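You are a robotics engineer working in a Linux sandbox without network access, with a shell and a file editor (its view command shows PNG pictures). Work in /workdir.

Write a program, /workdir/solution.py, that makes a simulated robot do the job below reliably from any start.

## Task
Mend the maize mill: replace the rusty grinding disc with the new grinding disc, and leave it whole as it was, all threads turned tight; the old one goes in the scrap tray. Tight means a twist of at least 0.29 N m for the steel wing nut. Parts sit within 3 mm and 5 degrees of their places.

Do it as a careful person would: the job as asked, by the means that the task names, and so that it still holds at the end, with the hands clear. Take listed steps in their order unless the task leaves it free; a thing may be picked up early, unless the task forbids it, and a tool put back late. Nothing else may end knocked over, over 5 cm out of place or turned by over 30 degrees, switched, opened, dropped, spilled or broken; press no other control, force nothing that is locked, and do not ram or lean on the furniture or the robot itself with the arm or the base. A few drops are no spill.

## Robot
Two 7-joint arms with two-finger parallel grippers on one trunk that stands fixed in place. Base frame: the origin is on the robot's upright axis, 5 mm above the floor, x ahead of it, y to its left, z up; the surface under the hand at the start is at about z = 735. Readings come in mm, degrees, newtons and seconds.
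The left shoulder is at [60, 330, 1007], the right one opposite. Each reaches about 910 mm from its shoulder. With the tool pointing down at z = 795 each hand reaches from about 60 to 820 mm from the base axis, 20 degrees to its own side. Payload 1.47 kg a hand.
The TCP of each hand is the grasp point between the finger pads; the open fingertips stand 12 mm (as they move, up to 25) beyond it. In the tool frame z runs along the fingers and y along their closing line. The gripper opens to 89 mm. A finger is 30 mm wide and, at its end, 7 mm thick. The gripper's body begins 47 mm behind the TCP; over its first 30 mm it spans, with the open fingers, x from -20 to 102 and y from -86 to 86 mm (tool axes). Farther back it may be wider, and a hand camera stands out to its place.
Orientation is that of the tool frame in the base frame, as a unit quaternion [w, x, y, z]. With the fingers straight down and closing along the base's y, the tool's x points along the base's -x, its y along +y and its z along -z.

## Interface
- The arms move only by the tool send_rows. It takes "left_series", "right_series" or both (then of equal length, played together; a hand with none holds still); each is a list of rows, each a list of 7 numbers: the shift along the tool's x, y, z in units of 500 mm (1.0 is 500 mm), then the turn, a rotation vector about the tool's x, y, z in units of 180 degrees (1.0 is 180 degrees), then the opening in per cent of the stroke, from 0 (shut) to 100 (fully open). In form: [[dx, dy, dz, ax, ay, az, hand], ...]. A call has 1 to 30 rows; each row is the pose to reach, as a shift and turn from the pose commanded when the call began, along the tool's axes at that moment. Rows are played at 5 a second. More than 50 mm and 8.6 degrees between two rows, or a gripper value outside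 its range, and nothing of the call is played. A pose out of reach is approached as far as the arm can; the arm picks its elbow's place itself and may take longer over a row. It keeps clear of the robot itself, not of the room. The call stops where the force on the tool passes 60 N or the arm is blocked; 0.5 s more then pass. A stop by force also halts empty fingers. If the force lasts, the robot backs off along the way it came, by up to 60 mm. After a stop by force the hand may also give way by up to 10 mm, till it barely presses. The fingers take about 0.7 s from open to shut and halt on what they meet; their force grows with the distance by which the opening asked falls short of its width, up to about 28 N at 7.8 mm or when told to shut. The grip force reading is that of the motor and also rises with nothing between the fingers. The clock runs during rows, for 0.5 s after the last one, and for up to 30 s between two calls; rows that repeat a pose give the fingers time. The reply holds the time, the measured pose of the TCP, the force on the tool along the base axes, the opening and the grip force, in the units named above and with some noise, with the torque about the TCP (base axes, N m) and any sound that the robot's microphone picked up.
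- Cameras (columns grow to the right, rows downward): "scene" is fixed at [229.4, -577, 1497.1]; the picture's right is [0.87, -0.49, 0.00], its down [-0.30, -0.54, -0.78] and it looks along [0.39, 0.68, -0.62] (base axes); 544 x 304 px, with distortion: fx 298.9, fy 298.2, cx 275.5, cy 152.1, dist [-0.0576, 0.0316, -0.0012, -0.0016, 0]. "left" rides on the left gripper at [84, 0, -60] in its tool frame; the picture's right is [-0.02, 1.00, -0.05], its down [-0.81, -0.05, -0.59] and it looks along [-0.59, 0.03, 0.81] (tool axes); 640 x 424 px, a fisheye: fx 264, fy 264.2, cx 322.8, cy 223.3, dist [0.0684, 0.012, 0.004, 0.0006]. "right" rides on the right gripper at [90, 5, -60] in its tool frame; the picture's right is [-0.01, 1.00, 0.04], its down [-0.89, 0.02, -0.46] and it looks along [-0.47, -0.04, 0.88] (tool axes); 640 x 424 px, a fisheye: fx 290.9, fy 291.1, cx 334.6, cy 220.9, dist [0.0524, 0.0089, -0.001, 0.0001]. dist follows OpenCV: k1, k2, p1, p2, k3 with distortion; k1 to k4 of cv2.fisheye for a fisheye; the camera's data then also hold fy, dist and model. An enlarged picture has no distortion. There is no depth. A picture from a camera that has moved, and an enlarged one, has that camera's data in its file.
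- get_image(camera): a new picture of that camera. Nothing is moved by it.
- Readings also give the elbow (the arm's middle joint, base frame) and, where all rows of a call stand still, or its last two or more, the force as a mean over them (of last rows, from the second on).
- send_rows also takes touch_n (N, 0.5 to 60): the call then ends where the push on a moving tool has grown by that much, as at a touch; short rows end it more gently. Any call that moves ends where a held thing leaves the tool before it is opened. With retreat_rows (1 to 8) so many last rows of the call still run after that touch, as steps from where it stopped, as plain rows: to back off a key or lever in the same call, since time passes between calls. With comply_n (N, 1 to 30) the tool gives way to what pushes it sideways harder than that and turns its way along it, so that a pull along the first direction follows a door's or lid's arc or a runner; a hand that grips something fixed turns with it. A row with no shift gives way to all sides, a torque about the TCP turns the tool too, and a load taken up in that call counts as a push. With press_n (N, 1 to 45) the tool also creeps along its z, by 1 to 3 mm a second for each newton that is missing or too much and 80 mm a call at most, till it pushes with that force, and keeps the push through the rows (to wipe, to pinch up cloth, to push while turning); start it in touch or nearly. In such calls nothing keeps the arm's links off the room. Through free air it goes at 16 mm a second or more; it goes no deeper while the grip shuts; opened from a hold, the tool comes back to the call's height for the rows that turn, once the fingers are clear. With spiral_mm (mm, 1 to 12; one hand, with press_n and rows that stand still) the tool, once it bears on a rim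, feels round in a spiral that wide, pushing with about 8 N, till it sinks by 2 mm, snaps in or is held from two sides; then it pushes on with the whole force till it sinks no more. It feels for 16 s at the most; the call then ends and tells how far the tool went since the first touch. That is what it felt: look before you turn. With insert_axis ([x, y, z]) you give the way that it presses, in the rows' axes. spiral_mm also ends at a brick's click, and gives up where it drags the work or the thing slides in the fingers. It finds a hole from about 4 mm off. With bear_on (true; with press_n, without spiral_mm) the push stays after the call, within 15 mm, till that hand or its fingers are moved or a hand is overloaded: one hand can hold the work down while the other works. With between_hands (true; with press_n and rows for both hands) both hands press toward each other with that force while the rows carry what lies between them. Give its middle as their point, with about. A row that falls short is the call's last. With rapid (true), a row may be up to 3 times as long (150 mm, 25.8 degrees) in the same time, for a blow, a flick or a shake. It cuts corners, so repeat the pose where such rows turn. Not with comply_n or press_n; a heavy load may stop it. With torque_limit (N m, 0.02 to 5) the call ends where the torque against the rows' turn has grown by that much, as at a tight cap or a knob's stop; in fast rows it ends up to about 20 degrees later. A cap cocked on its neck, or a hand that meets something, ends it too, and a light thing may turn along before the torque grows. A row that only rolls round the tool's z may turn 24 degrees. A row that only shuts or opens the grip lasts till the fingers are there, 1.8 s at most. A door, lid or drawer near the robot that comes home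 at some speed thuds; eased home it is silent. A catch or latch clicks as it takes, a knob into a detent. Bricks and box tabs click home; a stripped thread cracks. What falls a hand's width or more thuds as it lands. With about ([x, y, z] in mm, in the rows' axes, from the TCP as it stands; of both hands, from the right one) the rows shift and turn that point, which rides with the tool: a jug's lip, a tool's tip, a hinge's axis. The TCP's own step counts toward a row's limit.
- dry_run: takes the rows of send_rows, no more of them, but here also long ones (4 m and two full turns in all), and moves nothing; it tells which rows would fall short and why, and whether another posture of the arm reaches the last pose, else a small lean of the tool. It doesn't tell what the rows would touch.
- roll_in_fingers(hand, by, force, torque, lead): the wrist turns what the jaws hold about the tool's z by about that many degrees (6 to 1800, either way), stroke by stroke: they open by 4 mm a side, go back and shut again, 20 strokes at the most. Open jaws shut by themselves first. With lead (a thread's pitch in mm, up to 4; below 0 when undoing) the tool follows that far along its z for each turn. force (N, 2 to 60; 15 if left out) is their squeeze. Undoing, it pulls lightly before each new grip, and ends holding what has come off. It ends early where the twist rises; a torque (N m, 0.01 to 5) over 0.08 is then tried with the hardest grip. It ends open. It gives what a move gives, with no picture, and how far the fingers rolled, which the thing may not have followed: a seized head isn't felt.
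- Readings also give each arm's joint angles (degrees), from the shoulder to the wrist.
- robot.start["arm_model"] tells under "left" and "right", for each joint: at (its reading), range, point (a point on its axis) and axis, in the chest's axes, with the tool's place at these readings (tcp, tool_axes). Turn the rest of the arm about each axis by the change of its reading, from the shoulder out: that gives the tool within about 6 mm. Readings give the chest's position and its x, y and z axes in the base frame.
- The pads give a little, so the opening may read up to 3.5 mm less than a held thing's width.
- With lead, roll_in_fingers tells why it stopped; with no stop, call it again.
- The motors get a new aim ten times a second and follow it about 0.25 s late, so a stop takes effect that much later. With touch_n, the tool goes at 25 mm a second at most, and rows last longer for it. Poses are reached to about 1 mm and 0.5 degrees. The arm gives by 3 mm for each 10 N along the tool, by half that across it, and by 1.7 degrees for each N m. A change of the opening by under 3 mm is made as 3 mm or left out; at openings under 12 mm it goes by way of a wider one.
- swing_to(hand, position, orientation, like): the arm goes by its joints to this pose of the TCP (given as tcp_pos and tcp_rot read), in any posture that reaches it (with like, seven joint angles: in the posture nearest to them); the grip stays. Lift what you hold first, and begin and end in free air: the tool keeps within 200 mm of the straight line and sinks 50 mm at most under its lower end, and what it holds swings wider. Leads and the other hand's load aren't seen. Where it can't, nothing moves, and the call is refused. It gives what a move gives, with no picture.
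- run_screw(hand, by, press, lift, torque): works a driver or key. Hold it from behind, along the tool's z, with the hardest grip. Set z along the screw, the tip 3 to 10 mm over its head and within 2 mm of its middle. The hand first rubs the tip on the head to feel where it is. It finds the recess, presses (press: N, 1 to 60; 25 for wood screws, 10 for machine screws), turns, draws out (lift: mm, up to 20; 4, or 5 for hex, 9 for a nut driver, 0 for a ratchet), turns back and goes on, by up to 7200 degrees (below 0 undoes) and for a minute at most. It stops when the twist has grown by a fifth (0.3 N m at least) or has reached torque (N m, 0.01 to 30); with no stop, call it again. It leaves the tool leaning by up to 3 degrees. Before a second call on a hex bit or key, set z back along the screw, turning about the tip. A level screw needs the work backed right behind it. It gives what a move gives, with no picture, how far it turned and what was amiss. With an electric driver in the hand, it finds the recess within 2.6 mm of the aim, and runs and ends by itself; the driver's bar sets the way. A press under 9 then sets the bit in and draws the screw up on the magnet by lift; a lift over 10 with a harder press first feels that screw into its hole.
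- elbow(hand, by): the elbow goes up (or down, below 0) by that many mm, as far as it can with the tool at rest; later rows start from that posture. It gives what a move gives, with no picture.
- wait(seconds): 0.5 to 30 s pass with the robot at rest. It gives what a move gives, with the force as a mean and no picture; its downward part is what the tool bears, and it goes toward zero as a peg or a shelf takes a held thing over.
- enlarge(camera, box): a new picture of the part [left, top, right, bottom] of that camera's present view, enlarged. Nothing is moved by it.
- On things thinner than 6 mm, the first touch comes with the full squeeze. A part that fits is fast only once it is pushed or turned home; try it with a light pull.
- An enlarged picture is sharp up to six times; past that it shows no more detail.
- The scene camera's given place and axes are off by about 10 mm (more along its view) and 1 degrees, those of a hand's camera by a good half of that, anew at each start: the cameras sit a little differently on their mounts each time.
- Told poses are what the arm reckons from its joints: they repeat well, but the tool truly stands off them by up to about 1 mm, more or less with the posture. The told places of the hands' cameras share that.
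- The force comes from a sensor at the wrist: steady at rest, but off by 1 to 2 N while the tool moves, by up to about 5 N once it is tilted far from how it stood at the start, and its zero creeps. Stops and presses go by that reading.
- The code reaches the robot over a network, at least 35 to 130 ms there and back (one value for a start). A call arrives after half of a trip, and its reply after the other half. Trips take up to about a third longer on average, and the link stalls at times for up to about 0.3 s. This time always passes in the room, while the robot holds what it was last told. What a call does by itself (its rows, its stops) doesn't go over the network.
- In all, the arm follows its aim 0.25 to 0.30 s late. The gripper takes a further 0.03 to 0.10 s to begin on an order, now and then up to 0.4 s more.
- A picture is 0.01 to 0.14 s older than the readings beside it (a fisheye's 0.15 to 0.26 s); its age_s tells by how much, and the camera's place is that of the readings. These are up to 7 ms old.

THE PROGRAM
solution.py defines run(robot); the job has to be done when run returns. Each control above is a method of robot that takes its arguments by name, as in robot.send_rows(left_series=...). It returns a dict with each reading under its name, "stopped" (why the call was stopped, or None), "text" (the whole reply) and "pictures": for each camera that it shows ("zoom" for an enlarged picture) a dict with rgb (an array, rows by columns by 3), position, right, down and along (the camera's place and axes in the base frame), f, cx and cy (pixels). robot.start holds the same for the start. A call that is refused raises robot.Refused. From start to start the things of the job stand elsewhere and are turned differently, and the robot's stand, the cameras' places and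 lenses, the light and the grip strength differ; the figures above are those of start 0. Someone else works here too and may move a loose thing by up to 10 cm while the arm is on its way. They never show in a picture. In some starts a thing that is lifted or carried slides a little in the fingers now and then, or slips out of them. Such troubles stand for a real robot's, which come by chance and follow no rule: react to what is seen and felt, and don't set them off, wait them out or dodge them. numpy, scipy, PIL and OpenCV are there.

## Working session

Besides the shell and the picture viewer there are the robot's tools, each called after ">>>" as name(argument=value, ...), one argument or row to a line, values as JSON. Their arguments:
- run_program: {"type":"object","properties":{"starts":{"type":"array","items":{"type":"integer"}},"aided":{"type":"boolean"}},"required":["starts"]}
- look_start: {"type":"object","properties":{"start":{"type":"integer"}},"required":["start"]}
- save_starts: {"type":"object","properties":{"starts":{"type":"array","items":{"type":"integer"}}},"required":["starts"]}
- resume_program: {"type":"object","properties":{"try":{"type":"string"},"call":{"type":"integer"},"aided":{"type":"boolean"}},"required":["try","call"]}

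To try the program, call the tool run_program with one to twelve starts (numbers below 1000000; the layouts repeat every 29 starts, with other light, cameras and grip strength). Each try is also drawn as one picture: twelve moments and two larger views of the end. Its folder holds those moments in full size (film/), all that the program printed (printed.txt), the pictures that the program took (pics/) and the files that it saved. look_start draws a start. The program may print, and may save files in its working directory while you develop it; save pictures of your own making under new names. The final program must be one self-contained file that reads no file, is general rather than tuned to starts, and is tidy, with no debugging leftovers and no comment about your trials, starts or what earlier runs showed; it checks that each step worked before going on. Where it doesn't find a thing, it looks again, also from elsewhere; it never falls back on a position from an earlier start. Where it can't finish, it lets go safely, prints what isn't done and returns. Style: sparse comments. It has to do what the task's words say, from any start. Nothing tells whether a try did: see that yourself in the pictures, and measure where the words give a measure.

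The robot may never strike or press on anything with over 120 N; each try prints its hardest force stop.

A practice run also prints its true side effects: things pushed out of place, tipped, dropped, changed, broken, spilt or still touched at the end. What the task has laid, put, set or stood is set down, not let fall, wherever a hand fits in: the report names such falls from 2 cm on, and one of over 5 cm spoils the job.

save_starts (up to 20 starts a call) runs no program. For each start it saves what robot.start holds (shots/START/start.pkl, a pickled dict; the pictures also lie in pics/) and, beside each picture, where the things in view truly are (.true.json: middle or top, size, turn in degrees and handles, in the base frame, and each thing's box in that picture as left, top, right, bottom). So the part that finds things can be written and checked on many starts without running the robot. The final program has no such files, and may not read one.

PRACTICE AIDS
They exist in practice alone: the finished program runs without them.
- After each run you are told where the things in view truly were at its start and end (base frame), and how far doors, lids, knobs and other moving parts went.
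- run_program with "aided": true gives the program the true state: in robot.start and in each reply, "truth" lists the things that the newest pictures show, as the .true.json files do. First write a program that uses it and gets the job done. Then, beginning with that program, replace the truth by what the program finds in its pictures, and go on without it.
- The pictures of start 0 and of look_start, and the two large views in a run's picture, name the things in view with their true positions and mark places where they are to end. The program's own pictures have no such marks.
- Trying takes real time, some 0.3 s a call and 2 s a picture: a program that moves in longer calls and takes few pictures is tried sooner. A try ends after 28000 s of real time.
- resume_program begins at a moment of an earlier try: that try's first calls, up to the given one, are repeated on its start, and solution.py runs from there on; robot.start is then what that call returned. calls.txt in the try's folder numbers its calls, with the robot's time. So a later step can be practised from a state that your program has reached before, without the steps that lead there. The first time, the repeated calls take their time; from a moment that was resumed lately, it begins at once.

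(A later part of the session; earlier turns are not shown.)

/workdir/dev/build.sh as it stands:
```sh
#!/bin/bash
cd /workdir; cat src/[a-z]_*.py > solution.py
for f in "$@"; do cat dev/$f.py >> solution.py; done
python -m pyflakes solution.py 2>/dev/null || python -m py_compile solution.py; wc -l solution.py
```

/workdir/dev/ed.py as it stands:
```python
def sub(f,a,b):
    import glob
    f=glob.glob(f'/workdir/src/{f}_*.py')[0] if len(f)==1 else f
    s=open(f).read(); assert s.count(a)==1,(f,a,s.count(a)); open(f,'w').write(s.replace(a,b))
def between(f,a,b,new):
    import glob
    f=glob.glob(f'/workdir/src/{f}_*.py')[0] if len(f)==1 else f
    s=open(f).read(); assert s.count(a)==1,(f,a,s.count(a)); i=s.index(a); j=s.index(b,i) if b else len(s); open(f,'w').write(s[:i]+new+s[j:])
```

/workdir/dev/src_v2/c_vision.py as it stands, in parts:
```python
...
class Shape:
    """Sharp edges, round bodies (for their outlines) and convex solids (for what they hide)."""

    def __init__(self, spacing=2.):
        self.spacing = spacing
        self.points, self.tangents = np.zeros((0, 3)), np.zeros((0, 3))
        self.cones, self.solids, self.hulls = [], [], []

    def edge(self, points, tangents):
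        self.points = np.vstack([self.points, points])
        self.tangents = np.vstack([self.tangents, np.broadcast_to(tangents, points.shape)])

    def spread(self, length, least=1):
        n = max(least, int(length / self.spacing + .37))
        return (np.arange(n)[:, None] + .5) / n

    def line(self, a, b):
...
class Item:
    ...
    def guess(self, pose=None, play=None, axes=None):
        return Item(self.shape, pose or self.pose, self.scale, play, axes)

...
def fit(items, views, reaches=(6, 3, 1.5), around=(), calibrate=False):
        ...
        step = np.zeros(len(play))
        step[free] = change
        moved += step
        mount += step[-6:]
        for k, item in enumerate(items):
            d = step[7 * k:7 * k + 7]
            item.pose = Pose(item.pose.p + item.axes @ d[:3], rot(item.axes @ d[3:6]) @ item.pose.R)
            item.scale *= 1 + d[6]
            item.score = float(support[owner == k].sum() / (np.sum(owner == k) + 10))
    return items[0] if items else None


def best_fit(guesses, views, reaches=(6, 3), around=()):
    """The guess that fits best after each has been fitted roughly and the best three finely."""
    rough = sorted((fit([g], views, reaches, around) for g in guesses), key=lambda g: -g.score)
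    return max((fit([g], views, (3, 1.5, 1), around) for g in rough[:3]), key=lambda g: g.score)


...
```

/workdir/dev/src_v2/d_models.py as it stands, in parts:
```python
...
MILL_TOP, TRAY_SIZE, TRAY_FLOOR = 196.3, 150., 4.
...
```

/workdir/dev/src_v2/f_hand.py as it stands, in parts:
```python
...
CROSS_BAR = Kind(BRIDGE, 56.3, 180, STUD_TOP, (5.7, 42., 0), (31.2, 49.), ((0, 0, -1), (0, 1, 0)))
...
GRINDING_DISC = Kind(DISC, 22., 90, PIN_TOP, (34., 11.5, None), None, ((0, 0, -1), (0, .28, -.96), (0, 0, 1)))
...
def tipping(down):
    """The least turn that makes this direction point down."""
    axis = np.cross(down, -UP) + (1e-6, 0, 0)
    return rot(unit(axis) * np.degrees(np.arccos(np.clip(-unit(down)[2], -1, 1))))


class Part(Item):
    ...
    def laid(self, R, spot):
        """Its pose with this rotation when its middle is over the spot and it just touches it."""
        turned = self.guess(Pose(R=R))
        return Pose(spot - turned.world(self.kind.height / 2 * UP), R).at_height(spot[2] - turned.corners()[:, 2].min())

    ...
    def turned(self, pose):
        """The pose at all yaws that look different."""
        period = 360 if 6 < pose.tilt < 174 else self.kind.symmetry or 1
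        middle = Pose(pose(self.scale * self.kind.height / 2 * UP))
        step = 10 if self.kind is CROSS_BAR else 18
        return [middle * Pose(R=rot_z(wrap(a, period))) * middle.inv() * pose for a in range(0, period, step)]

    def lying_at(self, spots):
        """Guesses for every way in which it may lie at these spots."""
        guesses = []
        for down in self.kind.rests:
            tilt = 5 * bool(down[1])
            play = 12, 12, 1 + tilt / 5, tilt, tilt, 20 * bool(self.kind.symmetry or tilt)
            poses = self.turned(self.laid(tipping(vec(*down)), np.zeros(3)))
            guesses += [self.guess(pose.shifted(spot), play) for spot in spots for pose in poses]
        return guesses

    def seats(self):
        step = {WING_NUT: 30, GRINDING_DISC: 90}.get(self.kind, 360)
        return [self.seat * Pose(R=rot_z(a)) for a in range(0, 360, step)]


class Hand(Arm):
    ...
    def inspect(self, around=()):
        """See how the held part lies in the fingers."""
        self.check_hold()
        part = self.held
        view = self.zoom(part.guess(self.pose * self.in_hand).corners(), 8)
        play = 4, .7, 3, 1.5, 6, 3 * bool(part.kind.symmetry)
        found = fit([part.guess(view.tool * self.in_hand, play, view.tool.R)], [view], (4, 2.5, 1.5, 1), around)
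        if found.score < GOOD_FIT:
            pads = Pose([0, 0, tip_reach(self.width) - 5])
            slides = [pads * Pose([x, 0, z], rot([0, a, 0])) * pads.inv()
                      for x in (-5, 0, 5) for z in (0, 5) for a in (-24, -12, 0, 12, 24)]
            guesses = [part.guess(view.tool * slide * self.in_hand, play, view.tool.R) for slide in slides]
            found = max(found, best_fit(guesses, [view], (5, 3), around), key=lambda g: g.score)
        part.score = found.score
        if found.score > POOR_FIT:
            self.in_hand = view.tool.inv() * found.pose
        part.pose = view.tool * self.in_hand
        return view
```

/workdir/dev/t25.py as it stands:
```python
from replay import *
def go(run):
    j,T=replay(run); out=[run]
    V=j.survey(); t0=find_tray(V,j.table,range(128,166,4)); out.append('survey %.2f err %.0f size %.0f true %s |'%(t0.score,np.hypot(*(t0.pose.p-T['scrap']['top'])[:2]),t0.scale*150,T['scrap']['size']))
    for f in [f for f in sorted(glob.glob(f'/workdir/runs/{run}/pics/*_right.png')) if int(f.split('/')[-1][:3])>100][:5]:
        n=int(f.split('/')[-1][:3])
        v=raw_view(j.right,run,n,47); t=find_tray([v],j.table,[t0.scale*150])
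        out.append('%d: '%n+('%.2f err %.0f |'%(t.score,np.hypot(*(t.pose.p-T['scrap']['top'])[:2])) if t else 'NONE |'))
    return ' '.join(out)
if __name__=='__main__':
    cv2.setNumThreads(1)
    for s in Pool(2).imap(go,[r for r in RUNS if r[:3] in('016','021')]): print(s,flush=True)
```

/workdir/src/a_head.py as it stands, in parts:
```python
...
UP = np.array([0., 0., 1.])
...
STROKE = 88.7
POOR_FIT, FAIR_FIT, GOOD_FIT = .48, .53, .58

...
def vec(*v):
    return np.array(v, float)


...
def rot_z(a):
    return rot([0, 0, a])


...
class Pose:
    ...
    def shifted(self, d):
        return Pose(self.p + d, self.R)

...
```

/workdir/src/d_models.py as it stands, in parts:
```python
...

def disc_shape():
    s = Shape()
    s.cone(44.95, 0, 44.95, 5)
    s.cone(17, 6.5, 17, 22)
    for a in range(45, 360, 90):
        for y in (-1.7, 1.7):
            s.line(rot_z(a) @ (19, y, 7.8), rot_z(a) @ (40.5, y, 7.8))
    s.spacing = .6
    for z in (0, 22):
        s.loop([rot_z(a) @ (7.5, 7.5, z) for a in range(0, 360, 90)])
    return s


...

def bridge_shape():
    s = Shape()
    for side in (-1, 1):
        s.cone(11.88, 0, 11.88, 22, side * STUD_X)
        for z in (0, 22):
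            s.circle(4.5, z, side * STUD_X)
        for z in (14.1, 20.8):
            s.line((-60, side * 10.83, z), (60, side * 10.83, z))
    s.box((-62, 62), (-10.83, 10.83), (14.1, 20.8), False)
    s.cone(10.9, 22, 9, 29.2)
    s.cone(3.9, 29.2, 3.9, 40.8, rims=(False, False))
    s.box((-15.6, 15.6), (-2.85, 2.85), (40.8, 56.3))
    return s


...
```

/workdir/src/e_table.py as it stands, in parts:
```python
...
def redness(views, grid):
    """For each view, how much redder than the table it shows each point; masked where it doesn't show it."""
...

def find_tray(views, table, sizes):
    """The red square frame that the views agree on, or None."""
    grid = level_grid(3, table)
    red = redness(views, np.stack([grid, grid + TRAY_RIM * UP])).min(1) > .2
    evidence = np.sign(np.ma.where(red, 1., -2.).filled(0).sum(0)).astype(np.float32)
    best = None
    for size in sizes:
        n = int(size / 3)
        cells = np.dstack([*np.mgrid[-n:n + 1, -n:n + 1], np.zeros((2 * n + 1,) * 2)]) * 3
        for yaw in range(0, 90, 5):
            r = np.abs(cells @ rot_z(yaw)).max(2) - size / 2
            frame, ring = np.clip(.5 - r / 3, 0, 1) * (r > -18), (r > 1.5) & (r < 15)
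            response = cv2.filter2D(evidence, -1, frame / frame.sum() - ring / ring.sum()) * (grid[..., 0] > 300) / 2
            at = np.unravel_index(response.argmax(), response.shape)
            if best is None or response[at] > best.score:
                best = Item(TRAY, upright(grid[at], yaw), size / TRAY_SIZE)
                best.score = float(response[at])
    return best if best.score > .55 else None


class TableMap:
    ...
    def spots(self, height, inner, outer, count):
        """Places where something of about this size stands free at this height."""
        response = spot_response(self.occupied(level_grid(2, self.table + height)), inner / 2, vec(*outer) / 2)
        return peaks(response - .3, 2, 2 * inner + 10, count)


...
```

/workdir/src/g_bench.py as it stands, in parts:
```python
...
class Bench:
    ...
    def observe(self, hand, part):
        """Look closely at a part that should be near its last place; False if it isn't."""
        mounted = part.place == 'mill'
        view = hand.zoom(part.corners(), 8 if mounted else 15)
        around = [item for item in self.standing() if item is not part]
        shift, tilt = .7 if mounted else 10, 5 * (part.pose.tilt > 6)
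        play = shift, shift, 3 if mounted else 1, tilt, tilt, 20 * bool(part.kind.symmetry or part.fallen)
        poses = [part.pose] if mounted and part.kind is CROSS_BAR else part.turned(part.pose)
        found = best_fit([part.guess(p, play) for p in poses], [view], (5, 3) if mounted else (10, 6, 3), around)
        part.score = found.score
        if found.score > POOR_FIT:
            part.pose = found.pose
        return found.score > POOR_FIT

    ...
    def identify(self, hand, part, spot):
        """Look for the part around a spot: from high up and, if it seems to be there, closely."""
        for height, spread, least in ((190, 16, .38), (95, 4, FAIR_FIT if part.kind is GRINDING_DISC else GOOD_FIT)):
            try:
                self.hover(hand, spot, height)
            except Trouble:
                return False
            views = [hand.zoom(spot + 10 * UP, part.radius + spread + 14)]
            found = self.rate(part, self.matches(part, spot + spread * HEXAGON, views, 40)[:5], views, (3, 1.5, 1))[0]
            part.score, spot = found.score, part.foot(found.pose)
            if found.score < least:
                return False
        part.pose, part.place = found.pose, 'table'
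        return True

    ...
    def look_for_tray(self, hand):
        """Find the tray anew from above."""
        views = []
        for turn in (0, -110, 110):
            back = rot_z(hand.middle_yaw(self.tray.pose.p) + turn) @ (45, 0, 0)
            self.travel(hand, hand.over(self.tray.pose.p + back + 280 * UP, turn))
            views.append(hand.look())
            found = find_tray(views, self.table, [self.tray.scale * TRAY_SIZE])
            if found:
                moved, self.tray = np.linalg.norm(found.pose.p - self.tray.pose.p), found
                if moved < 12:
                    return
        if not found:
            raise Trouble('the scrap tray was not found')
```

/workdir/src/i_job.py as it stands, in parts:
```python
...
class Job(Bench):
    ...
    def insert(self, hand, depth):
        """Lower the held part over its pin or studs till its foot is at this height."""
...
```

```bash
cd /workdir; python - <<'E'
import sys; sys.path.insert(0,'dev')
from ed import *
sub('e','''def find_tray(views, table, sizes):''','''def find_tray(views, table, sizes, near=None):''')
sub('e','''    red = redness(views, np.stack([grid, grid + TRAY_RIM * UP])).min(1) > .2
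''','''    likely = (grid[..., 0] > 300) & (near is None or np.linalg.norm(grid - near, axis=2) < 160)
    red = redness(views, np.stack([grid + share * TRAY_RIM * UP for share in (.45, 1)])).min(1) > .2
''')
sub('e',' * (grid[..., 0] > 300) / 2',' * likely / 2')
sub('g','[self.tray.scale * TRAY_SIZE])','[self.tray.scale * TRAY_SIZE], self.tray.pose.p)')
sub('a','POOR_FIT, FAIR_FIT, GOOD_FIT = .48, .53, .58','POOR_FIT, GOOD_FIT, SURE_FIT = .48, .58, .68')
sub('c','''    """Sharp edges, round bodies (for their outlines) and convex solids (for what they hide)."""

    def __init__(self, spacing=2.):
        self.spacing = spacing
''','''    """Sharp edges, round bodies (for their outlines) and convex solids (for what they hide).

    clarity scales the score of a fit: a large shape never shows all its edges, nor is it matched by chance.
    """

    def __init__(self, spacing=2., clarity=1.):
        self.spacing, self.clarity = spacing, clarity
''')
sub('c','(np.sum(owner == k) + 10))','(np.sum(owner == k) + 10)) / item.shape.clarity')
sub('d','''def disc_shape():
    s = Shape()''','''def disc_shape():
    s = Shape(clarity=.92)''')
sub('d','''def bridge_shape():
    s = Shape()''','''def bridge_shape():
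    s = Shape(clarity=.8)''')
sub('g','(95, 4, FAIR_FIT if part.kind is GRINDING_DISC else GOOD_FIT)','(95, 4, GOOD_FIT)')
sub('f','if found.score < GOOD_FIT:','if found.score < SURE_FIT:')
between('f','    def lying_at(','    def seats(','''    def resting(self, pose):
        """A guess that may slide, turn and, where it doesn't stand on a face, rock a little."""
        rock = 5 * (6 < pose.tilt < 174)
        play = 12, 12, 1 + rock / 5, rock, rock * min(1, 20 / self.radius), 20 * bool(self.kind.symmetry or rock)
        return self.guess(pose, play, rot_z(pose.yaw))

    def lying_at(self, spots):
        """Guesses for every way in which it may lie at these spots."""
        poses = [pose for down in self.kind.rests for pose in self.turned(self.laid(tipping(vec(*down)), np.zeros(3)))]
        return [self.resting(pose.shifted(spot)) for spot in spots for pose in poses]

''')
sub('g','''        shift, tilt = .7 if mounted else 10, 5 * (part.pose.tilt > 6)
        play = shift, shift, 3 if mounted else 1, tilt, tilt, 20 * bool(part.kind.symmetry or part.fallen)
        poses = [part.pose] if mounted and part.kind is CROSS_BAR else part.turned(part.pose)
        found = best_fit([part.guess(p, play) for p in poses], [view], (5, 3) if mounted else (10, 6, 3), around)
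''','''        if mounted:
            play = .7, .7, 3, 0, 0, 20 * bool(part.kind.symmetry)
            poses = [part.pose] if part.kind is CROSS_BAR else part.turned(part.pose)
            found = best_fit([part.guess(p, play) for p in poses], [view], (5, 3), around)
        else:
            found = best_fit([part.resting(p) for p in part.turned(part.pose)], [view], (10, 6, 3), around)
''')
E
cd dev; sed -i 's/\[t0.scale\*150\])/[t0.scale*150],t0.pose.p)/' t25.py; OMP_NUM_THREADS=1 OPENBLAS_NUM_THREADS=1 python t25.py; OMP_NUM_THREADS=1 OPENBLAS_NUM_THREADS=1 timeout 400 python t17.py
```

```text
016_start205 survey 0.94 err 5 size 148 true [149.0, 149.0] | 292: 0.90 err 5 | 295: 0.68 err 4 | 298: 0.87 err 4 | 313: 0.93 err 2 | 325: 0.93 err 2 |
016_start208 survey 0.93 err 13 size 148 true [154.0, 154.0] | 331: 0.76 err 0 | 342: 0.78 err 0 |
016_start212 survey 0.91 err 3 size 148 true [151.0, 151.0] | 327: 0.81 err 2 | 339: 0.86 err 2 |
016_start217 survey 0.93 err 3 size 136 true [137.0, 137.0] | 297: 0.89 err 5 | 300: 0.56 err 4 | 304: 0.76 err 4 | 318: 0.92 err 2 | 330: 0.92 err 2 |
016_start222 survey 0.91 err 7 size 148 true [149.0, 149.0] | 306: 0.95 err 0 | 316: 0.95 err 0 |
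016_start223 survey 0.89 err 9 size 144 true [145.0, 145.0] |
016_start224 survey 0.89 err 5 size 148 true [151.0, 151.0] | 318: 0.89 err 3 | 329: 0.94 err 3 |
016_start226 survey 0.92 err 10 size 132 true [138.0, 138.0] | 262: 0.78 err 1 | 274: 0.77 err 1 |
016_start228 survey 0.86 err 4 size 136 true [143.0, 143.0] | 347: 0.80 err 1 | 358: 0.80 err 1 |
016_start229 survey 0.92 err 7 size 132 true [134.0, 134.0] | 292: 0.93 err 2 | 304: 0.93 err 2 |
016_start230 survey 0.92 err 5 size 140 true [145.0, 145.0] | 299: 0.81 err 2 | 303: 0.82 err 2 | 306: 0.80 err 5 | 321: 0.74 err 1 | 332: 0.82 err 1 |
016_start231 survey 0.90 err 6 size 140 true [145.0, 145.0] | 400: NONE | 403: 0.70 err 9 | 407: 0.83 err 17 | 422: 0.87 err 2 | 433: 0.86 err 4 |
021_start300 survey 0.89 err 9 size 136 true [142.0, 142.0] | 336: 0.83 err 2 | 347: 0.83 err 2 |
021_start301 survey 0.91 err 10 size 148 true [154.0, 154.0] | 316: 0.75 err 3 | 328: 0.81 err 1 |
021_start302 survey 0.90 err 5 size 140 true [143.0, 143.0] | 304: 0.78 err 1 | 316: 0.83 err 1 |
021_start303 survey 0.93 err 3 size 132 true [137.0, 137.0] | 301: 0.86 err 2 | 313: 0.85 err 2 | 316: 0.87 err 3 | 319: 0.87 err 1 | 324: 0.85 err 2 |
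021_start304 survey 0.92 err 6 size 132 true [137.0, 137.0] | 288: 0.82 err 1 | 300: 0.81 err 1 |
021_start305 survey 0.95 err 9 size 148 true [152.0, 152.0] | 147: 0.90 err 4 | 157: 0.92 err 4 |
021_start306 survey 0.94 err 8 size 136 true [144.0, 144.0] | 287: 0.78 err 1 | 299: 0.78 err 2 |
021_start307 survey 0.95 err 6 size 136 true [138.0, 138.0] | 291: 0.95 err 3 | 303: 0.95 err 3 |
021_start308 survey 0.93 err 8 size 144 true [148.0, 148.0] | 271: 0.79 err 2 | 283: 0.78 err 1 |
021_start309 survey 0.93 err 4 size 144 true [149.0, 149.0] | 292: 0.83 err 1 | 303: 0.82 err 1 |
021_start310 survey 0.89 err 6 size 140 true [145.0, 145.0] | 354: 0.81 err 1 | 366: 0.81 err 1 | 369: 0.81 err 3 | 373: 0.79 err 1 | 379: 0.79 err 1 |
021_start311 survey 0.93 err 9 size 148 true [151.0, 151.0] | 312: 0.83 err 4 | 324: 0.93 err 4 |
270
hits 0 [(0.32, 0.2), (0.67, 0.45), (0.69, 0.23), (0.71, 0.32), (0.71, 0.71), (0.71, 0.71), (0.72, 0.29), (0.72, 0.73), (0.72, 0.73), (0.72, 0.75)] 56
hits 1 [(0.72, 0.67), (0.72, 0.73), (0.72, 0.73), (0.73, 0.73), (0.73, 0.73), (0.73, 0.74), (0.73, 0.74), (0.74, 0.69), (0.74, 0.75), (0.74, 0.75)] 46
time 1.3730388809133458
019_start23 brass cup (73, 0, 0.23) 0.55 [ 71. -56.  -8.] -68 91
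020_start14 near wing nut (24, 0, 0.18) 0.49 [ 1. -5. -0.] -180 27
020_start23 brass cup (72, 1, 0.22) 0.22 [ -4.  11. -12.] -84 17
020_start23 brass cup (80, 0, 0.36) 0.46 [33. 69. 99.] -81 78
020_start23 brass cup (96, 0, 0.54) 0.49 [19. 34. 98.] -85 37
020_start26 far wing nut (50, 0, 0.43) 0.47 [168. -71. 107.] 2 170
020_start26 far wing nut (81, 0, 0.43) 0.47 [168. -71. 107.] 1 171
020_start26 brass cup (109, 0, 0.18) 0.46 [219. 396. 739.] -0 468
020_start26 brass cup (126, 0, 0.49) 0.48 [259.  68. 782.] 0 249
020_start26 brass cup (141, 0, 0.17) 0.47 [220. 394. 740.] 0 470
020_start26 brass cup (143, 0, 0.35) 0.51 [306.  -5. 755.] 0 300
```

```bash
cd /workdir; dev/build.sh log; awk 'length>120' src/*.py
```

```text
1880 solution.py
```

>>> run_program(
  starts=[320,321,322,323,324,325,326,327,328,341,342,343],
)

```text
start 320: the program ran to its end; ended at 1138 s after 588 calls; force stops 0; side effects: none; picture: runs/024_start320/film.png
truly, at the start (base frame, mm): new grinding disc middle [534.0, 101.0, 758.0], turned -101.0 degrees; brass thrust cup middle [649.0, 14.0, 890.0], turned -88.0 degrees; mill bridge middle [649.0, 14.0, 916.0], turned -88.0 degrees; steel wing nut middle [581.0, 12.0, 922.0], turned 70.0 degrees; steel wing nut middle [717.0, 16.0, 920.0], turned -88.0 degrees; rusty grinding disc middle [649.0, 14.0, 870.0], turned -88.0 degrees; scrap top [529.0, -307.0, 752.0], turned -74.0 degrees
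truly, at the end (base frame, mm): new grinding disc middle [649.0, 14.0, 870.0], turned -89.0 degrees; brass thrust cup middle [650.0, 14.0, 890.0], turned -87.0 degrees; mill bridge middle [650.0, 14.0, 916.0], turned -88.0 degrees; steel wing nut middle [581.0, 12.0, 920.0], turned 9.0 degrees; steel wing nut middle [717.0, 16.0, 920.0], turned -176.0 degrees; rusty grinding disc middle [527.0, -310.0, 763.0], turned -179.0 degrees; scrap top [529.0, -307.0, 752.0], turned -74.0 degrees; scrap tray middle [529.0, -307.0, 762.0], turned -74.0 degrees
The near wing nut is tight at 0.48 N m.
The far wing nut is tight at 0.48 N m.
The near wing nut is tight at 0.47 N m.
The mill is mended.

start 321: the program ran to its end; ended at 917 s after 546 calls; force stops 0; side effects: none; picture: runs/024_start321/film.png
truly, at the start (base frame, mm): new grinding disc middle [463.0, 496.0, 751.0], turned 23.0 degrees; brass thrust cup middle [579.0, 209.0, 877.0], turned -86.0 degrees; mill bridge middle [579.0, 209.0, 901.0], turned -86.0 degrees; steel wing nut middle [514.0, 204.0, 907.0], turned 109.0 degrees; steel wing nut middle [644.0, 214.0, 905.0], turned 60.0 degrees; rusty grinding disc middle [579.0, 209.0, 858.0], turned -86.0 degrees; scrap top [681.0, -72.0, 744.0], turned -74.0 degrees; scrap tray middle [681.0, -72.0, 755.0], turned -74.0 degrees
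truly, at the end (base frame, mm): new grinding disc middle [579.0, 210.0, 858.0], turned 4.0 degrees; brass thrust cup middle [579.0, 210.0, 877.0], turned -86.0 degrees; mill bridge middle [580.0, 209.0, 901.0], turned -85.0 degrees; steel wing nut middle [514.0, 204.0, 905.0], turned -12.0 degrees; steel wing nut middle [644.0, 214.0, 905.0], turned -40.0 degrees; rusty grinding disc middle [683.0, -72.0, 755.0], turned -105.0 degrees; scrap top [681.0, -72.0, 744.0], turned -74.0 degrees; bottle of bleach middle [641.0, 488.0, 870.0], turned -10.0 degrees
The near wing nut is tight at 0.46 N m.
The far wing nut is tight at 0.45 N m.
The near wing nut is tight at 0.47 N m.
The mill is mended.

start 322: the program ran to its end; ended at 699 s after 360 calls; force stops 10, the hardest at 79 N; side effects: cm bridge is still touched; picture: runs/024_start322/film.png
truly, at the start (base frame, mm): new grinding disc middle [737.0, 180.0, 754.0], turned 107.0 degrees; brass thrust cup middle [636.0, 11.0, 878.0], turned -96.0 degrees; mill bridge middle [636.0, 11.0, 902.0], turned -96.0 degrees; steel wing nut middle [573.0, 18.0, 906.0], turned -96.0 degrees; steel wing nut middle [700.0, 5.0, 906.0], turned -96.0 degrees; rusty grinding disc middle [636.0, 11.0, 859.0], turned -96.0 degrees; scrap top [604.0, -235.0, 748.0], turned -100.0 degrees; toilet roll middle [569.0, 281.0, 792.0], turned -72.0 degrees
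truly, at the end (base frame, mm): new grinding disc middle [737.0, 180.0, 754.0], turned 107.0 degrees; brass thrust cup middle [636.0, 11.0, 878.0], turned -96.0 degrees; mill bridge middle [483.0, 37.0, 1096.0], turned -143.0 degrees; steel wing nut middle [459.0, -104.0, 753.0], turned -150.0 degrees; steel wing nut middle [440.0, 115.0, 753.0], turned -120.0 degrees; rusty grinding disc middle [636.0, 11.0, 859.0], turned -96.0 degrees; scrap top [604.0, -235.0, 748.0], turned -100.0 degrees; toilet roll middle [569.0, 281.0, 792.0], turned -72.0 degrees
Trying again: the bridge did not come to rest where it should.
Trying again: the bridge did not come to rest where it should.
Trying again: the bridge did not come to rest where it should.
Trying again: the bridge did not come to rest where it should.
Trying again: the bridge did not come to rest where it should.
Giving up: the bridge did not come to rest where it should.
Trying again: the bridge did not come to rest where it should.
Trying again: the bridge did not come to rest where it should.
Trying again: the left hand could not get to its place.
Trying again: the left hand could not get to its place.
Trying again: the left hand could not get to its place.
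Not done: take off the bridge; take off the brass cup; take off the rusty disc; put the rusty disc in the scrap tray; put on the new disc; put on the brass cup; put on the bridge; screw on the near wing nut; screw on the far wing nut; go over the near wing nut again; take the left hand away.

start 323: the program ran to its end; ended at 1089 s after 602 calls; force stops 0; side effects: none; picture: runs/024_start323/film.png
truly, at the start (base frame, mm): new grinding disc middle [485.0, 67.0, 752.0], turned 50.0 degrees; brass thrust cup middle [642.0, 91.0, 882.0], turned -84.0 degrees; mill bridge middle [642.0, 91.0, 907.0], turned -84.0 degrees; steel wing nut middle [576.0, 84.0, 911.0], turned -84.0 degrees; steel wing nut middle [709.0, 98.0, 913.0], turned -174.0 degrees; rusty grinding disc middle [642.0, 91.0, 862.0], turned -84.0 degrees; scrap top [700.0, -177.0, 745.0], turned -66.0 degrees
truly, at the end (base frame, mm): new grinding disc middle [642.0, 92.0, 862.0], turned -83.0 degrees; brass thrust cup middle [643.0, 91.0, 882.0], turned -83.0 degrees; mill bridge middle [642.0, 92.0, 907.0], turned -83.0 degrees; steel wing nut middle [576.0, 84.0, 911.0], turned -59.0 degrees; steel wing nut middle [709.0, 98.0, 911.0], turned -54.0 degrees; rusty grinding disc middle [699.0, -177.0, 756.0], turned -115.0 degrees; scrap top [700.0, -177.0, 745.0], turned -66.0 degrees
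The near wing nut is tight at 0.51 N m.
The far wing nut is tight at 0.48 N m.
The near wing nut is tight at 0.52 N m.
The mill is mended.

start 324: the program ran to its end; ended at 1191 s after 600 calls; force stops 0; side effects: none; picture: runs/024_start324/film.png
truly, at the start (base frame, mm): new grinding disc middle [580.0, 335.0, 749.0], turned -42.0 degrees; brass thrust cup middle [653.0, 108.0, 878.0], turned -91.0 degrees; mill bridge middle [653.0, 108.0, 903.0], turned -91.0 degrees; steel wing nut middle [587.0, 109.0, 906.0], turned -91.0 degrees; steel wing nut middle [719.0, 106.0, 906.0], turned -91.0 degrees; rusty grinding disc middle [653.0, 108.0, 858.0], turned -91.0 degrees; scrap top [716.0, -231.0, 743.0], turned -60.0 degrees; jar of honey middle [530.0, 504.0, 791.0], turned -8.0 degrees
truly, at the end (base frame, mm): new grinding disc middle [653.0, 108.0, 858.0], turned -1.0 degrees; brass thrust cup middle [653.0, 108.0, 878.0], turned -90.0 degrees; mill bridge middle [653.0, 108.0, 903.0], turned -91.0 degrees; steel wing nut middle [587.0, 109.0, 906.0], turned -23.0 degrees; steel wing nut middle [719.0, 106.0, 906.0], turned -80.0 degrees; rusty grinding disc middle [717.0, -232.0, 753.0], turned -165.0 degrees; scrap top [716.0, -231.0, 743.0], turned -60.0 degrees; jar of honey middle [530.0, 504.0, 791.0], turned -8.0 degrees
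The near wing nut is tight at 0.51 N m.
The far wing nut is tight at 0.47 N m.
The near wing nut is tight at 0.47 N m.
The mill is mended.

start 325: the program ran to its end; ended at 1439 s after 737 calls; force stops 0; side effects: none; picture: runs/024_start325/film.png
truly, at the start (base frame, mm): new grinding disc middle [394.0, 127.0, 759.0], turned 134.0 degrees; mill bridge middle [641.0, 69.0, 910.0], turned -85.0 degrees; steel wing nut middle [576.0, 63.0, 915.0], turned 107.0 degrees; steel wing nut middle [706.0, 74.0, 914.0], turned -147.0 degrees; rusty grinding disc middle [641.0, 69.0, 866.0], turned -85.0 degrees; scrap top [651.0, -250.0, 753.0], turned -71.0 degrees
truly, at the end (base frame, mm): new grinding disc middle [641.0, 69.0, 866.0], turned -175.0 degrees; brass thrust cup middle [640.0, 69.0, 885.0], turned -81.0 degrees; mill bridge middle [642.0, 68.0, 910.0], turned -85.0 degrees; steel wing nut middle [576.0, 63.0, 913.0], turned -137.0 degrees; steel wing nut middle [706.0, 74.0, 913.0], turned -138.0 degrees; rusty grinding disc middle [651.0, -253.0, 763.0], turned -175.0 degrees; scrap top [651.0, -250.0, 753.0], turned -71.0 degrees; blue plastic beaker middle [547.0, 356.0, 796.0], turned 38.0 degrees
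Trying again: the bridge slipped out of the fingers.
Trying again: the bridge slipped out of the fingers.
Trying again: the bridge slipped out of the fingers.
The near wing nut is tight at 0.47 N m.
The far wing nut is tight at 0.47 N m.
The near wing nut is tight at 0.47 N m.
The mill is mended.

start 326: the program ran to its end; ended at 778 s after 447 calls; force stops 0; side effects: none; picture: runs/024_start326/film.png
truly, at the start (base frame, mm): new grinding disc middle [644.0, 220.0, 742.0], turned 2.0 degrees; brass thrust cup middle [575.0, 32.0, 868.0], turned -89.0 degrees; mill bridge middle [575.0, 32.0, 893.0], turned -89.0 degrees; steel wing nut middle [510.0, 31.0, 896.0], turned -89.0 degrees; steel wing nut middle [640.0, 33.0, 897.0], turned 61.0 degrees; rusty grinding disc middle [575.0, 32.0, 849.0], turned -89.0 degrees; scrap top [671.0, -286.0, 735.0], turned -76.0 degrees
truly, at the end (base frame, mm): new grinding disc middle [644.0, 220.0, 742.0], turned 2.0 degrees; brass thrust cup middle [575.0, 32.0, 868.0], turned -89.0 degrees; mill bridge middle [575.0, 32.0, 893.0], turned -89.0 degrees; steel wing nut middle [424.0, 175.0, 741.0], turned -120.0 degrees; steel wing nut middle [533.0, -32.0, 756.0], turned -145.0 degrees; rusty grinding disc middle [575.0, 32.0, 849.0], turned -89.0 degrees; scrap top [671.0, -286.0, 735.0], turned -76.0 degrees
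Trying again: the far wing nut slipped out of the fingers.
Trying again: the far wing nut was not found.
Trying again: the far wing nut was not found.
Trying again: the far wing nut was not found.
Trying again: the far wing nut was not found.
Giving up: the far wing nut was not found.
Not done: take off the far wing nut; take off the bridge; take off the brass cup; take off the rusty disc; put the rusty disc in the scrap tray; put on the new disc; put on the brass cup; put on the bridge; screw on the near wing nut; screw on the far wing nut; go over the near wing nut again.

start 327: the program ran to its end; ended at 1485 s after 788 calls; force stops 0; side effects: none; picture: runs/024_start327/film.png
truly, at the start (base frame, mm): new grinding disc middle [805.0, 91.0, 748.0], turned 180.0 degrees; brass thrust cup middle [638.0, 103.0, 887.0], turned -96.0 degrees; mill bridge middle [638.0, 103.0, 914.0], turned -96.0 degrees; steel wing nut middle [567.0, 110.0, 918.0], turned -96.0 degrees; steel wing nut middle [709.0, 95.0, 918.0], turned -96.0 degrees; rusty grinding disc middle [638.0, 103.0, 866.0], turned -96.0 degrees; scrap top [744.0, -160.0, 740.0], turned -59.0 degrees
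truly, at the end (base frame, mm): new grinding disc middle [638.0, 102.0, 866.0], turned 174.0 degrees; brass thrust cup middle [638.0, 102.0, 887.0], turned 13.0 degrees; mill bridge middle [638.0, 102.0, 914.0], turned -96.0 degrees; steel wing nut middle [567.0, 110.0, 918.0], turned -118.0 degrees; steel wing nut middle [709.0, 95.0, 918.0], turned -117.0 degrees; rusty grinding disc middle [747.0, -162.0, 752.0], turned -135.0 degrees; scrap top [744.0, -160.0, 740.0], turned -59.0 degrees; press pillar middle [576.0, 264.0, 782.0], turned -168.0 degrees
Trying again: the near wing nut has shifted in the fingers.
Trying again: the near wing nut is not seen where it was put.
Trying again: the brass cup slipped out of the fingers.
Trying again: the brass cup slipped out of the fingers.
Trying again: the brass cup is out of reach.
The near wing nut is tight at 0.46 N m.
The far wing nut is tight at 0.56 N m.
The near wing nut is tight at 0.53 N m.
The mill is mended.

start 328: the program ran to its end; ended at 986 s after 573 calls; force stops 0; side effects: none; picture: runs/024_start328/film.png
truly, at the start (base frame, mm): new grinding disc middle [425.0, 153.0, 750.0], turned -107.0 degrees; brass thrust cup middle [603.0, 123.0, 884.0], turned -94.0 degrees; mill bridge middle [603.0, 123.0, 910.0], turned -94.0 degrees; steel wing nut middle [534.0, 128.0, 914.0], turned -94.0 degrees; steel wing nut middle [672.0, 118.0, 914.0], turned -94.0 degrees; rusty grinding disc middle [603.0, 123.0, 864.0], turned -94.0 degrees; scrap top [606.0, -180.0, 743.0], turned -47.0 degrees; scrap tray middle [606.0, -180.0, 754.0], turned -47.0 degrees
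truly, at the end (base frame, mm): new grinding disc middle [603.0, 123.0, 864.0], turned -95.0 degrees; mill bridge middle [603.0, 123.0, 910.0], turned -94.0 degrees; steel wing nut middle [534.0, 128.0, 914.0], turned -90.0 degrees; steel wing nut middle [672.0, 118.0, 914.0], turned -119.0 degrees; rusty grinding disc middle [605.0, -180.0, 754.0], turned -140.0 degrees; scrap top [606.0, -180.0, 743.0], turned -47.0 degrees
Trying again: the brass cup is not where it was.
The near wing nut is tight at 0.46 N m.
The far wing nut is tight at 0.49 N m.
The near wing nut is tight at 0.47 N m.
The mill is mended.

start 341: the program ran to its end; ended at 835 s after 509 calls; force stops 0; side effects: none; picture: runs/024_start341/film.png
truly, at the start (base frame, mm): new grinding disc middle [386.0, 69.0, 743.0], turned -63.0 degrees; brass thrust cup middle [601.0, 144.0, 865.0], turned -92.0 degrees; mill bridge middle [601.0, 144.0, 889.0], turned -92.0 degrees; steel wing nut middle [538.0, 147.0, 893.0], turned -92.0 degrees; steel wing nut middle [663.0, 142.0, 893.0], turned 86.0 degrees; rusty grinding disc middle [601.0, 144.0, 847.0], turned -92.0 degrees; scrap top [686.0, -114.0, 737.0], turned -52.0 degrees
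truly, at the end (base frame, mm): new grinding disc middle [601.0, 145.0, 847.0], turned -2.0 degrees; brass thrust cup middle [601.0, 144.0, 865.0], turned -92.0 degrees; mill bridge middle [601.0, 144.0, 889.0], turned -92.0 degrees; steel wing nut middle [538.0, 147.0, 893.0], turned -115.0 degrees; steel wing nut middle [663.0, 142.0, 893.0], turned -117.0 degrees; rusty grinding disc middle [686.0, -113.0, 747.0], turned -170.0 degrees; scrap top [686.0, -114.0, 737.0], turned -52.0 degrees
Trying again: the bridge slipped out of the fingers.
The near wing nut is tight at 0.50 N m.
The far wing nut is tight at 0.46 N m.
The near wing nut is tight at 0.46 N m.
The mill is mended.

start 342: the program ran to its end; ended at 809 s after 487 calls; force stops 0; side effects: none; picture: runs/024_start342/film.png
truly, at the start (base frame, mm): new grinding disc middle [420.0, 267.0, 758.0], turned 133.0 degrees; brass thrust cup middle [603.0, 121.0, 881.0], turned -95.0 degrees; mill bridge middle [603.0, 121.0, 905.0], turned -95.0 degrees; steel wing nut middle [539.0, 126.0, 911.0], turned 82.0 degrees; steel wing nut middle [666.0, 116.0, 909.0], turned -95.0 degrees; rusty grinding disc middle [603.0, 121.0, 863.0], turned -95.0 degrees; scrap top [544.0, -193.0, 751.0], turned -49.0 degrees; scrap tray middle [544.0, -193.0, 761.0], turned -49.0 degrees
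truly, at the end (base frame, mm): new grinding disc middle [603.0, 121.0, 863.0], turned 175.0 degrees; brass thrust cup middle [603.0, 121.0, 881.0], turned -95.0 degrees; mill bridge middle [603.0, 121.0, 905.0], turned -94.0 degrees; steel wing nut middle [539.0, 126.0, 909.0], turned -96.0 degrees; steel wing nut middle [666.0, 116.0, 909.0], turned -98.0 degrees; rusty grinding disc middle [544.0, -192.0, 761.0], turned -125.0 degrees; scrap top [544.0, -193.0, 751.0], turned -49.0 degrees
The near wing nut is tight at 0.56 N m.
The far wing nut is tight at 0.47 N m.
The near wing nut is tight at 0.46 N m.
The mill is mended.

start 343: the program ran to its end; ended at 1015 s after 563 calls; force stops 0; side effects: none; picture: runs/024_start343/film.png
truly, at the start (base frame, mm): new grinding disc middle [501.0, 194.0, 744.0], turned -115.0 degrees; brass thrust cup middle [570.0, 2.0, 879.0], turned -89.0 degrees; mill bridge middle [570.0, 2.0, 906.0], turned -89.0 degrees; steel wing nut middle [500.0, 1.0, 909.0], turned -89.0 degrees; steel wing nut middle [640.0, 3.0, 909.0], turned -89.0 degrees; rusty grinding disc middle [570.0, 2.0, 859.0], turned -89.0 degrees; scrap top [476.0, -266.0, 737.0], turned -111.0 degrees; scrap tray middle [476.0, -266.0, 746.0], turned -111.0 degrees
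truly, at the end (base frame, mm): new grinding disc middle [571.0, 2.0, 859.0], turned -90.0 degrees; brass thrust cup middle [571.0, 2.0, 879.0], turned -88.0 degrees; mill bridge middle [571.0, 2.0, 905.0], turned -89.0 degrees; steel wing nut middle [500.0, 1.0, 909.0], turned -57.0 degrees; steel wing nut middle [640.0, 3.0, 909.0], turned -56.0 degrees; rusty grinding disc middle [479.0, -266.0, 748.0], turned -80.0 degrees; scrap top [476.0, -266.0, 737.0], turned -111.0 degrees; scrap tray middle [476.0, -266.0, 746.0], turned -111.0 degrees
The near wing nut is tight at 0.47 N m.
The far wing nut is tight at 0.47 N m.
The near wing nut is tight at 0.51 N m.
The mill is mended.
```

```bash
cd /workdir; cat dev/L; grep -n "remove bridge" runs/024_start322/log.txt | head -2; awk '/remove bridge/{f=1} f' runs/024_start322/log.txt | head -50 | cut -c1-260
```

```text
#!/bin/bash
# L run t0 t1 [width]
awk -v a=$2 -v b=$3 '$1>=a && $1<=b' /workdir/runs/$1/log.txt | grep -v ' pic ' | sed 's/  */ /g; s/, /,/g; s/\. send/./; s/the commanded pose.*//' | cut -c1-${4:-200}
342: 564.1 275 > remove bridge
374: 590.9 290 > remove bridge
 564.1 275 > remove bridge
 564.1 275  > take left bridge 
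 564.1 275   > choose_grip left bridge 
 564.1 275   = grip (np.float64(174.0944361524053), 0, np.float64(23.34040522869436), array([ 0.,  0., 38.]))
 564.1 275   > travel left [636.7  11.6 977.6] 23.3
 568.2 276    . send l 12  [635.0, 11.1, 977.7] w 23.6 f [0.3, -0.3, -0.2] m [0.04, 0.05, 0.0] q [38, 41, -17, 57, 11, 82, 17] 
 569.5 277    . send l 3  [634.9, 11.2, 977.7] w 23.6 f [0.4, 0.0, 0.0] m [0.01, 0.05, 0.0] q [38, 41, -17, 57, 11, 82, 17] 
 569.5 277   > observe left bridge
 569.5 278    pic 31
 569.5 278   = seen True bridge score 0.87 [636.8  11.9 875.9] y-6.0 t0.0 
 570.6 279   . send l 2  [637.0, 11.9, 978.0] w 23.6 f [0.3, 0.0, -0.2] m [0.01, 0.04, 0.0] q [38, 42, -16, 56, 11, 83, 17] 
 573.1 280   . send l 9 {'touch_n': 5} [636.8, 11.5, 940.4] w 23.6 f [0.2, -0.3, 0.1] m [0.05, 0.03, -0.01] q [38, 42, -16, 62, 11, 77, 17] 
 574.4 281   . send l 1  [636.8, 11.7, 940.0] w 5.6 f [0.2, 0.0, 0.0] m [-0.01, -0.07, -0.01] q [38, 42, -16, 62, 11, 77, 17] 
 576.8 282   . send l 9  [636.7, 11.6, 984.2] w 5.6 f [0.2, -0.3, -1.7] m [0.06, 0.02, -0.01] q [37, 43, -16, 53, 10, 85, 18] 
 576.8 282   > inspect 
 576.8 283    pic 32
 576.8 283   = held bridge score 0.87 in_hand [ 0.15  0.06 63.89] axis [-0.37 -0.15] yaw -0.1 [636.9  11.4 921.2] y-6.1 t0.2 
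 576.8 283  > park left
 576.8 283   > set_down left 744.5                                    
 576.8 283    > travel left [652.3 479.9 853.4]
 582.0 284     . send l 22  [653.3, 479.6, 1133.7] w 5.6 f [0.1, 0.0, -1.6] m [0.01, 0.02, 0.0] q [-1, 34, -25, 44, 13, 99, -19] 
 584.9 285     . send l 11  [652.4, 480.0, 854.9] w 5.6 f [0.2, 0.0, -1.1] m [0.01, 0.03, 0.0] q [2, 35, -21, 88, 14, 58, -22] 
 584.9 285    > inspect 
 584.9 286     pic 33
 584.9 286    = held bridge score 0.81 in_hand [-3.86  0.22 68.86] axis [ 5.86 -0.46] yaw -0.2 [648.3 479.9 786.8] y0.1 t6.3 
 586.2 287    . send l 3  [648.7, 479.6, 857.1] w 5.6 f [0.3, -0.3, -1.6] m [0.05, 0.05, 0.0] q [3, 30, -21, 97, 15, 49, -24] 
 588.4 288    . send l 8 {'touch_n': 4} [649.3, 479.8, 820.0] w 5.6 f [0.4, -0.2, -1.0] m [0.06, 0.08, 0.0] q [4, 34, -22, 99, 18, 44, -26] 
 589.7 289    . send l 25 {'touch_n': 4} [649.6, 480.3, 819.8] w 5.6 f [0.3, -0.2, 0.6] m [0.05, 0.17, 0.01] q [4, 34, -21, 98, 18, 44, -26]  / stopped in row 4 (left hand): the force on the tool changed by as much as was asked; the commanded pose now lies on 
 590.9 290    . send l 3  [648.7, 479.3, 844.4] w 5.6 f [0.0, -0.1, -1.7] m [0.02, 0.0, -0.01] q [4, 31, -22, 98, 17, 47, -25] 
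 590.9 290    TROUBLE the bridge did not come to rest where it should
 590.9 290   TROUBLE the bridge did not come to rest where it should
 590.9 290  TROUBLE the bridge did not come to rest where it should
 590.9 290 > remove bridge
 590.9 290  > park left
 590.9 290   > set_down left 744.5                                    
 590.9 290    > travel left [449.4 454.1 858.4]
 593.4 291     . send l 9  [448.5, 453.1, 857.0] w 5.6 f [0.0, -0.4, -1.5] m [0.06, 0.01, 0.0] q [15, -6, -32, 144, -8, 35, 19] 
 594.5 292     . send l 2  [448.9, 453.2, 857.2] w 5.6 f [0.4, -0.1, -2.0] m [0.03, 0.06, 0.0] q [15, -6, -32, 144, -8, 35, 19] 
 594.5 292    > inspect 
 594.5 293     pic 34
 594.5 293    = held bridge score 0.80 in_hand [-3.95 -0.22 69.78] axis [5.39 0.21] yaw -0.0 [451.5 455.3 788.1] y29.8 t0.8 
 595.6 294    . send l 2  [449.6, 454.7, 857.7] w 5.6 f [-0.1, -0.3, -1.5] m [0.05, -0.01, -0.01] q [15, -5, -32, 143, -7, 36, 18] 
 597.8 295    . send l 8 {'touch_n': 4} [449.3, 455.1, 820.8] w 5.6 f [0.2, -0.3, -1.5] m [0.04, 0.03, 0.0] q [15, 0, -33, 145, -1, 28, 14] 
 599.1 296    . send l 25 {'touch_n': 4} [450.3, 454.9, 818.9] w 5.6 f [0.1, -0.1, -1.6] m [0.02, 0.02, 0.0] q [15, 1, -33, 145, -1, 28, 13]  / stopped in row 4 (left hand): the force on the tool changed by as much as was asked; the commanded pose now lies on 
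 600.4 297    . send l 3  [449.8, 455.4, 843.5] w 5.6 f [0.0, -0.3, -1.9] m [0.04, 0.01, 0.0] q [15, -3, -32, 144, -5, 33, 16] 
 600.4 297    TROUBLE the bridge did not come to rest where it should
 600.4 297   TROUBLE the bridge did not come to rest where it should
 600.4 297  TROUBLE the bridge did not come to rest where it should
 600.4 297 > remove bridge
 600.4 297  > park left
```

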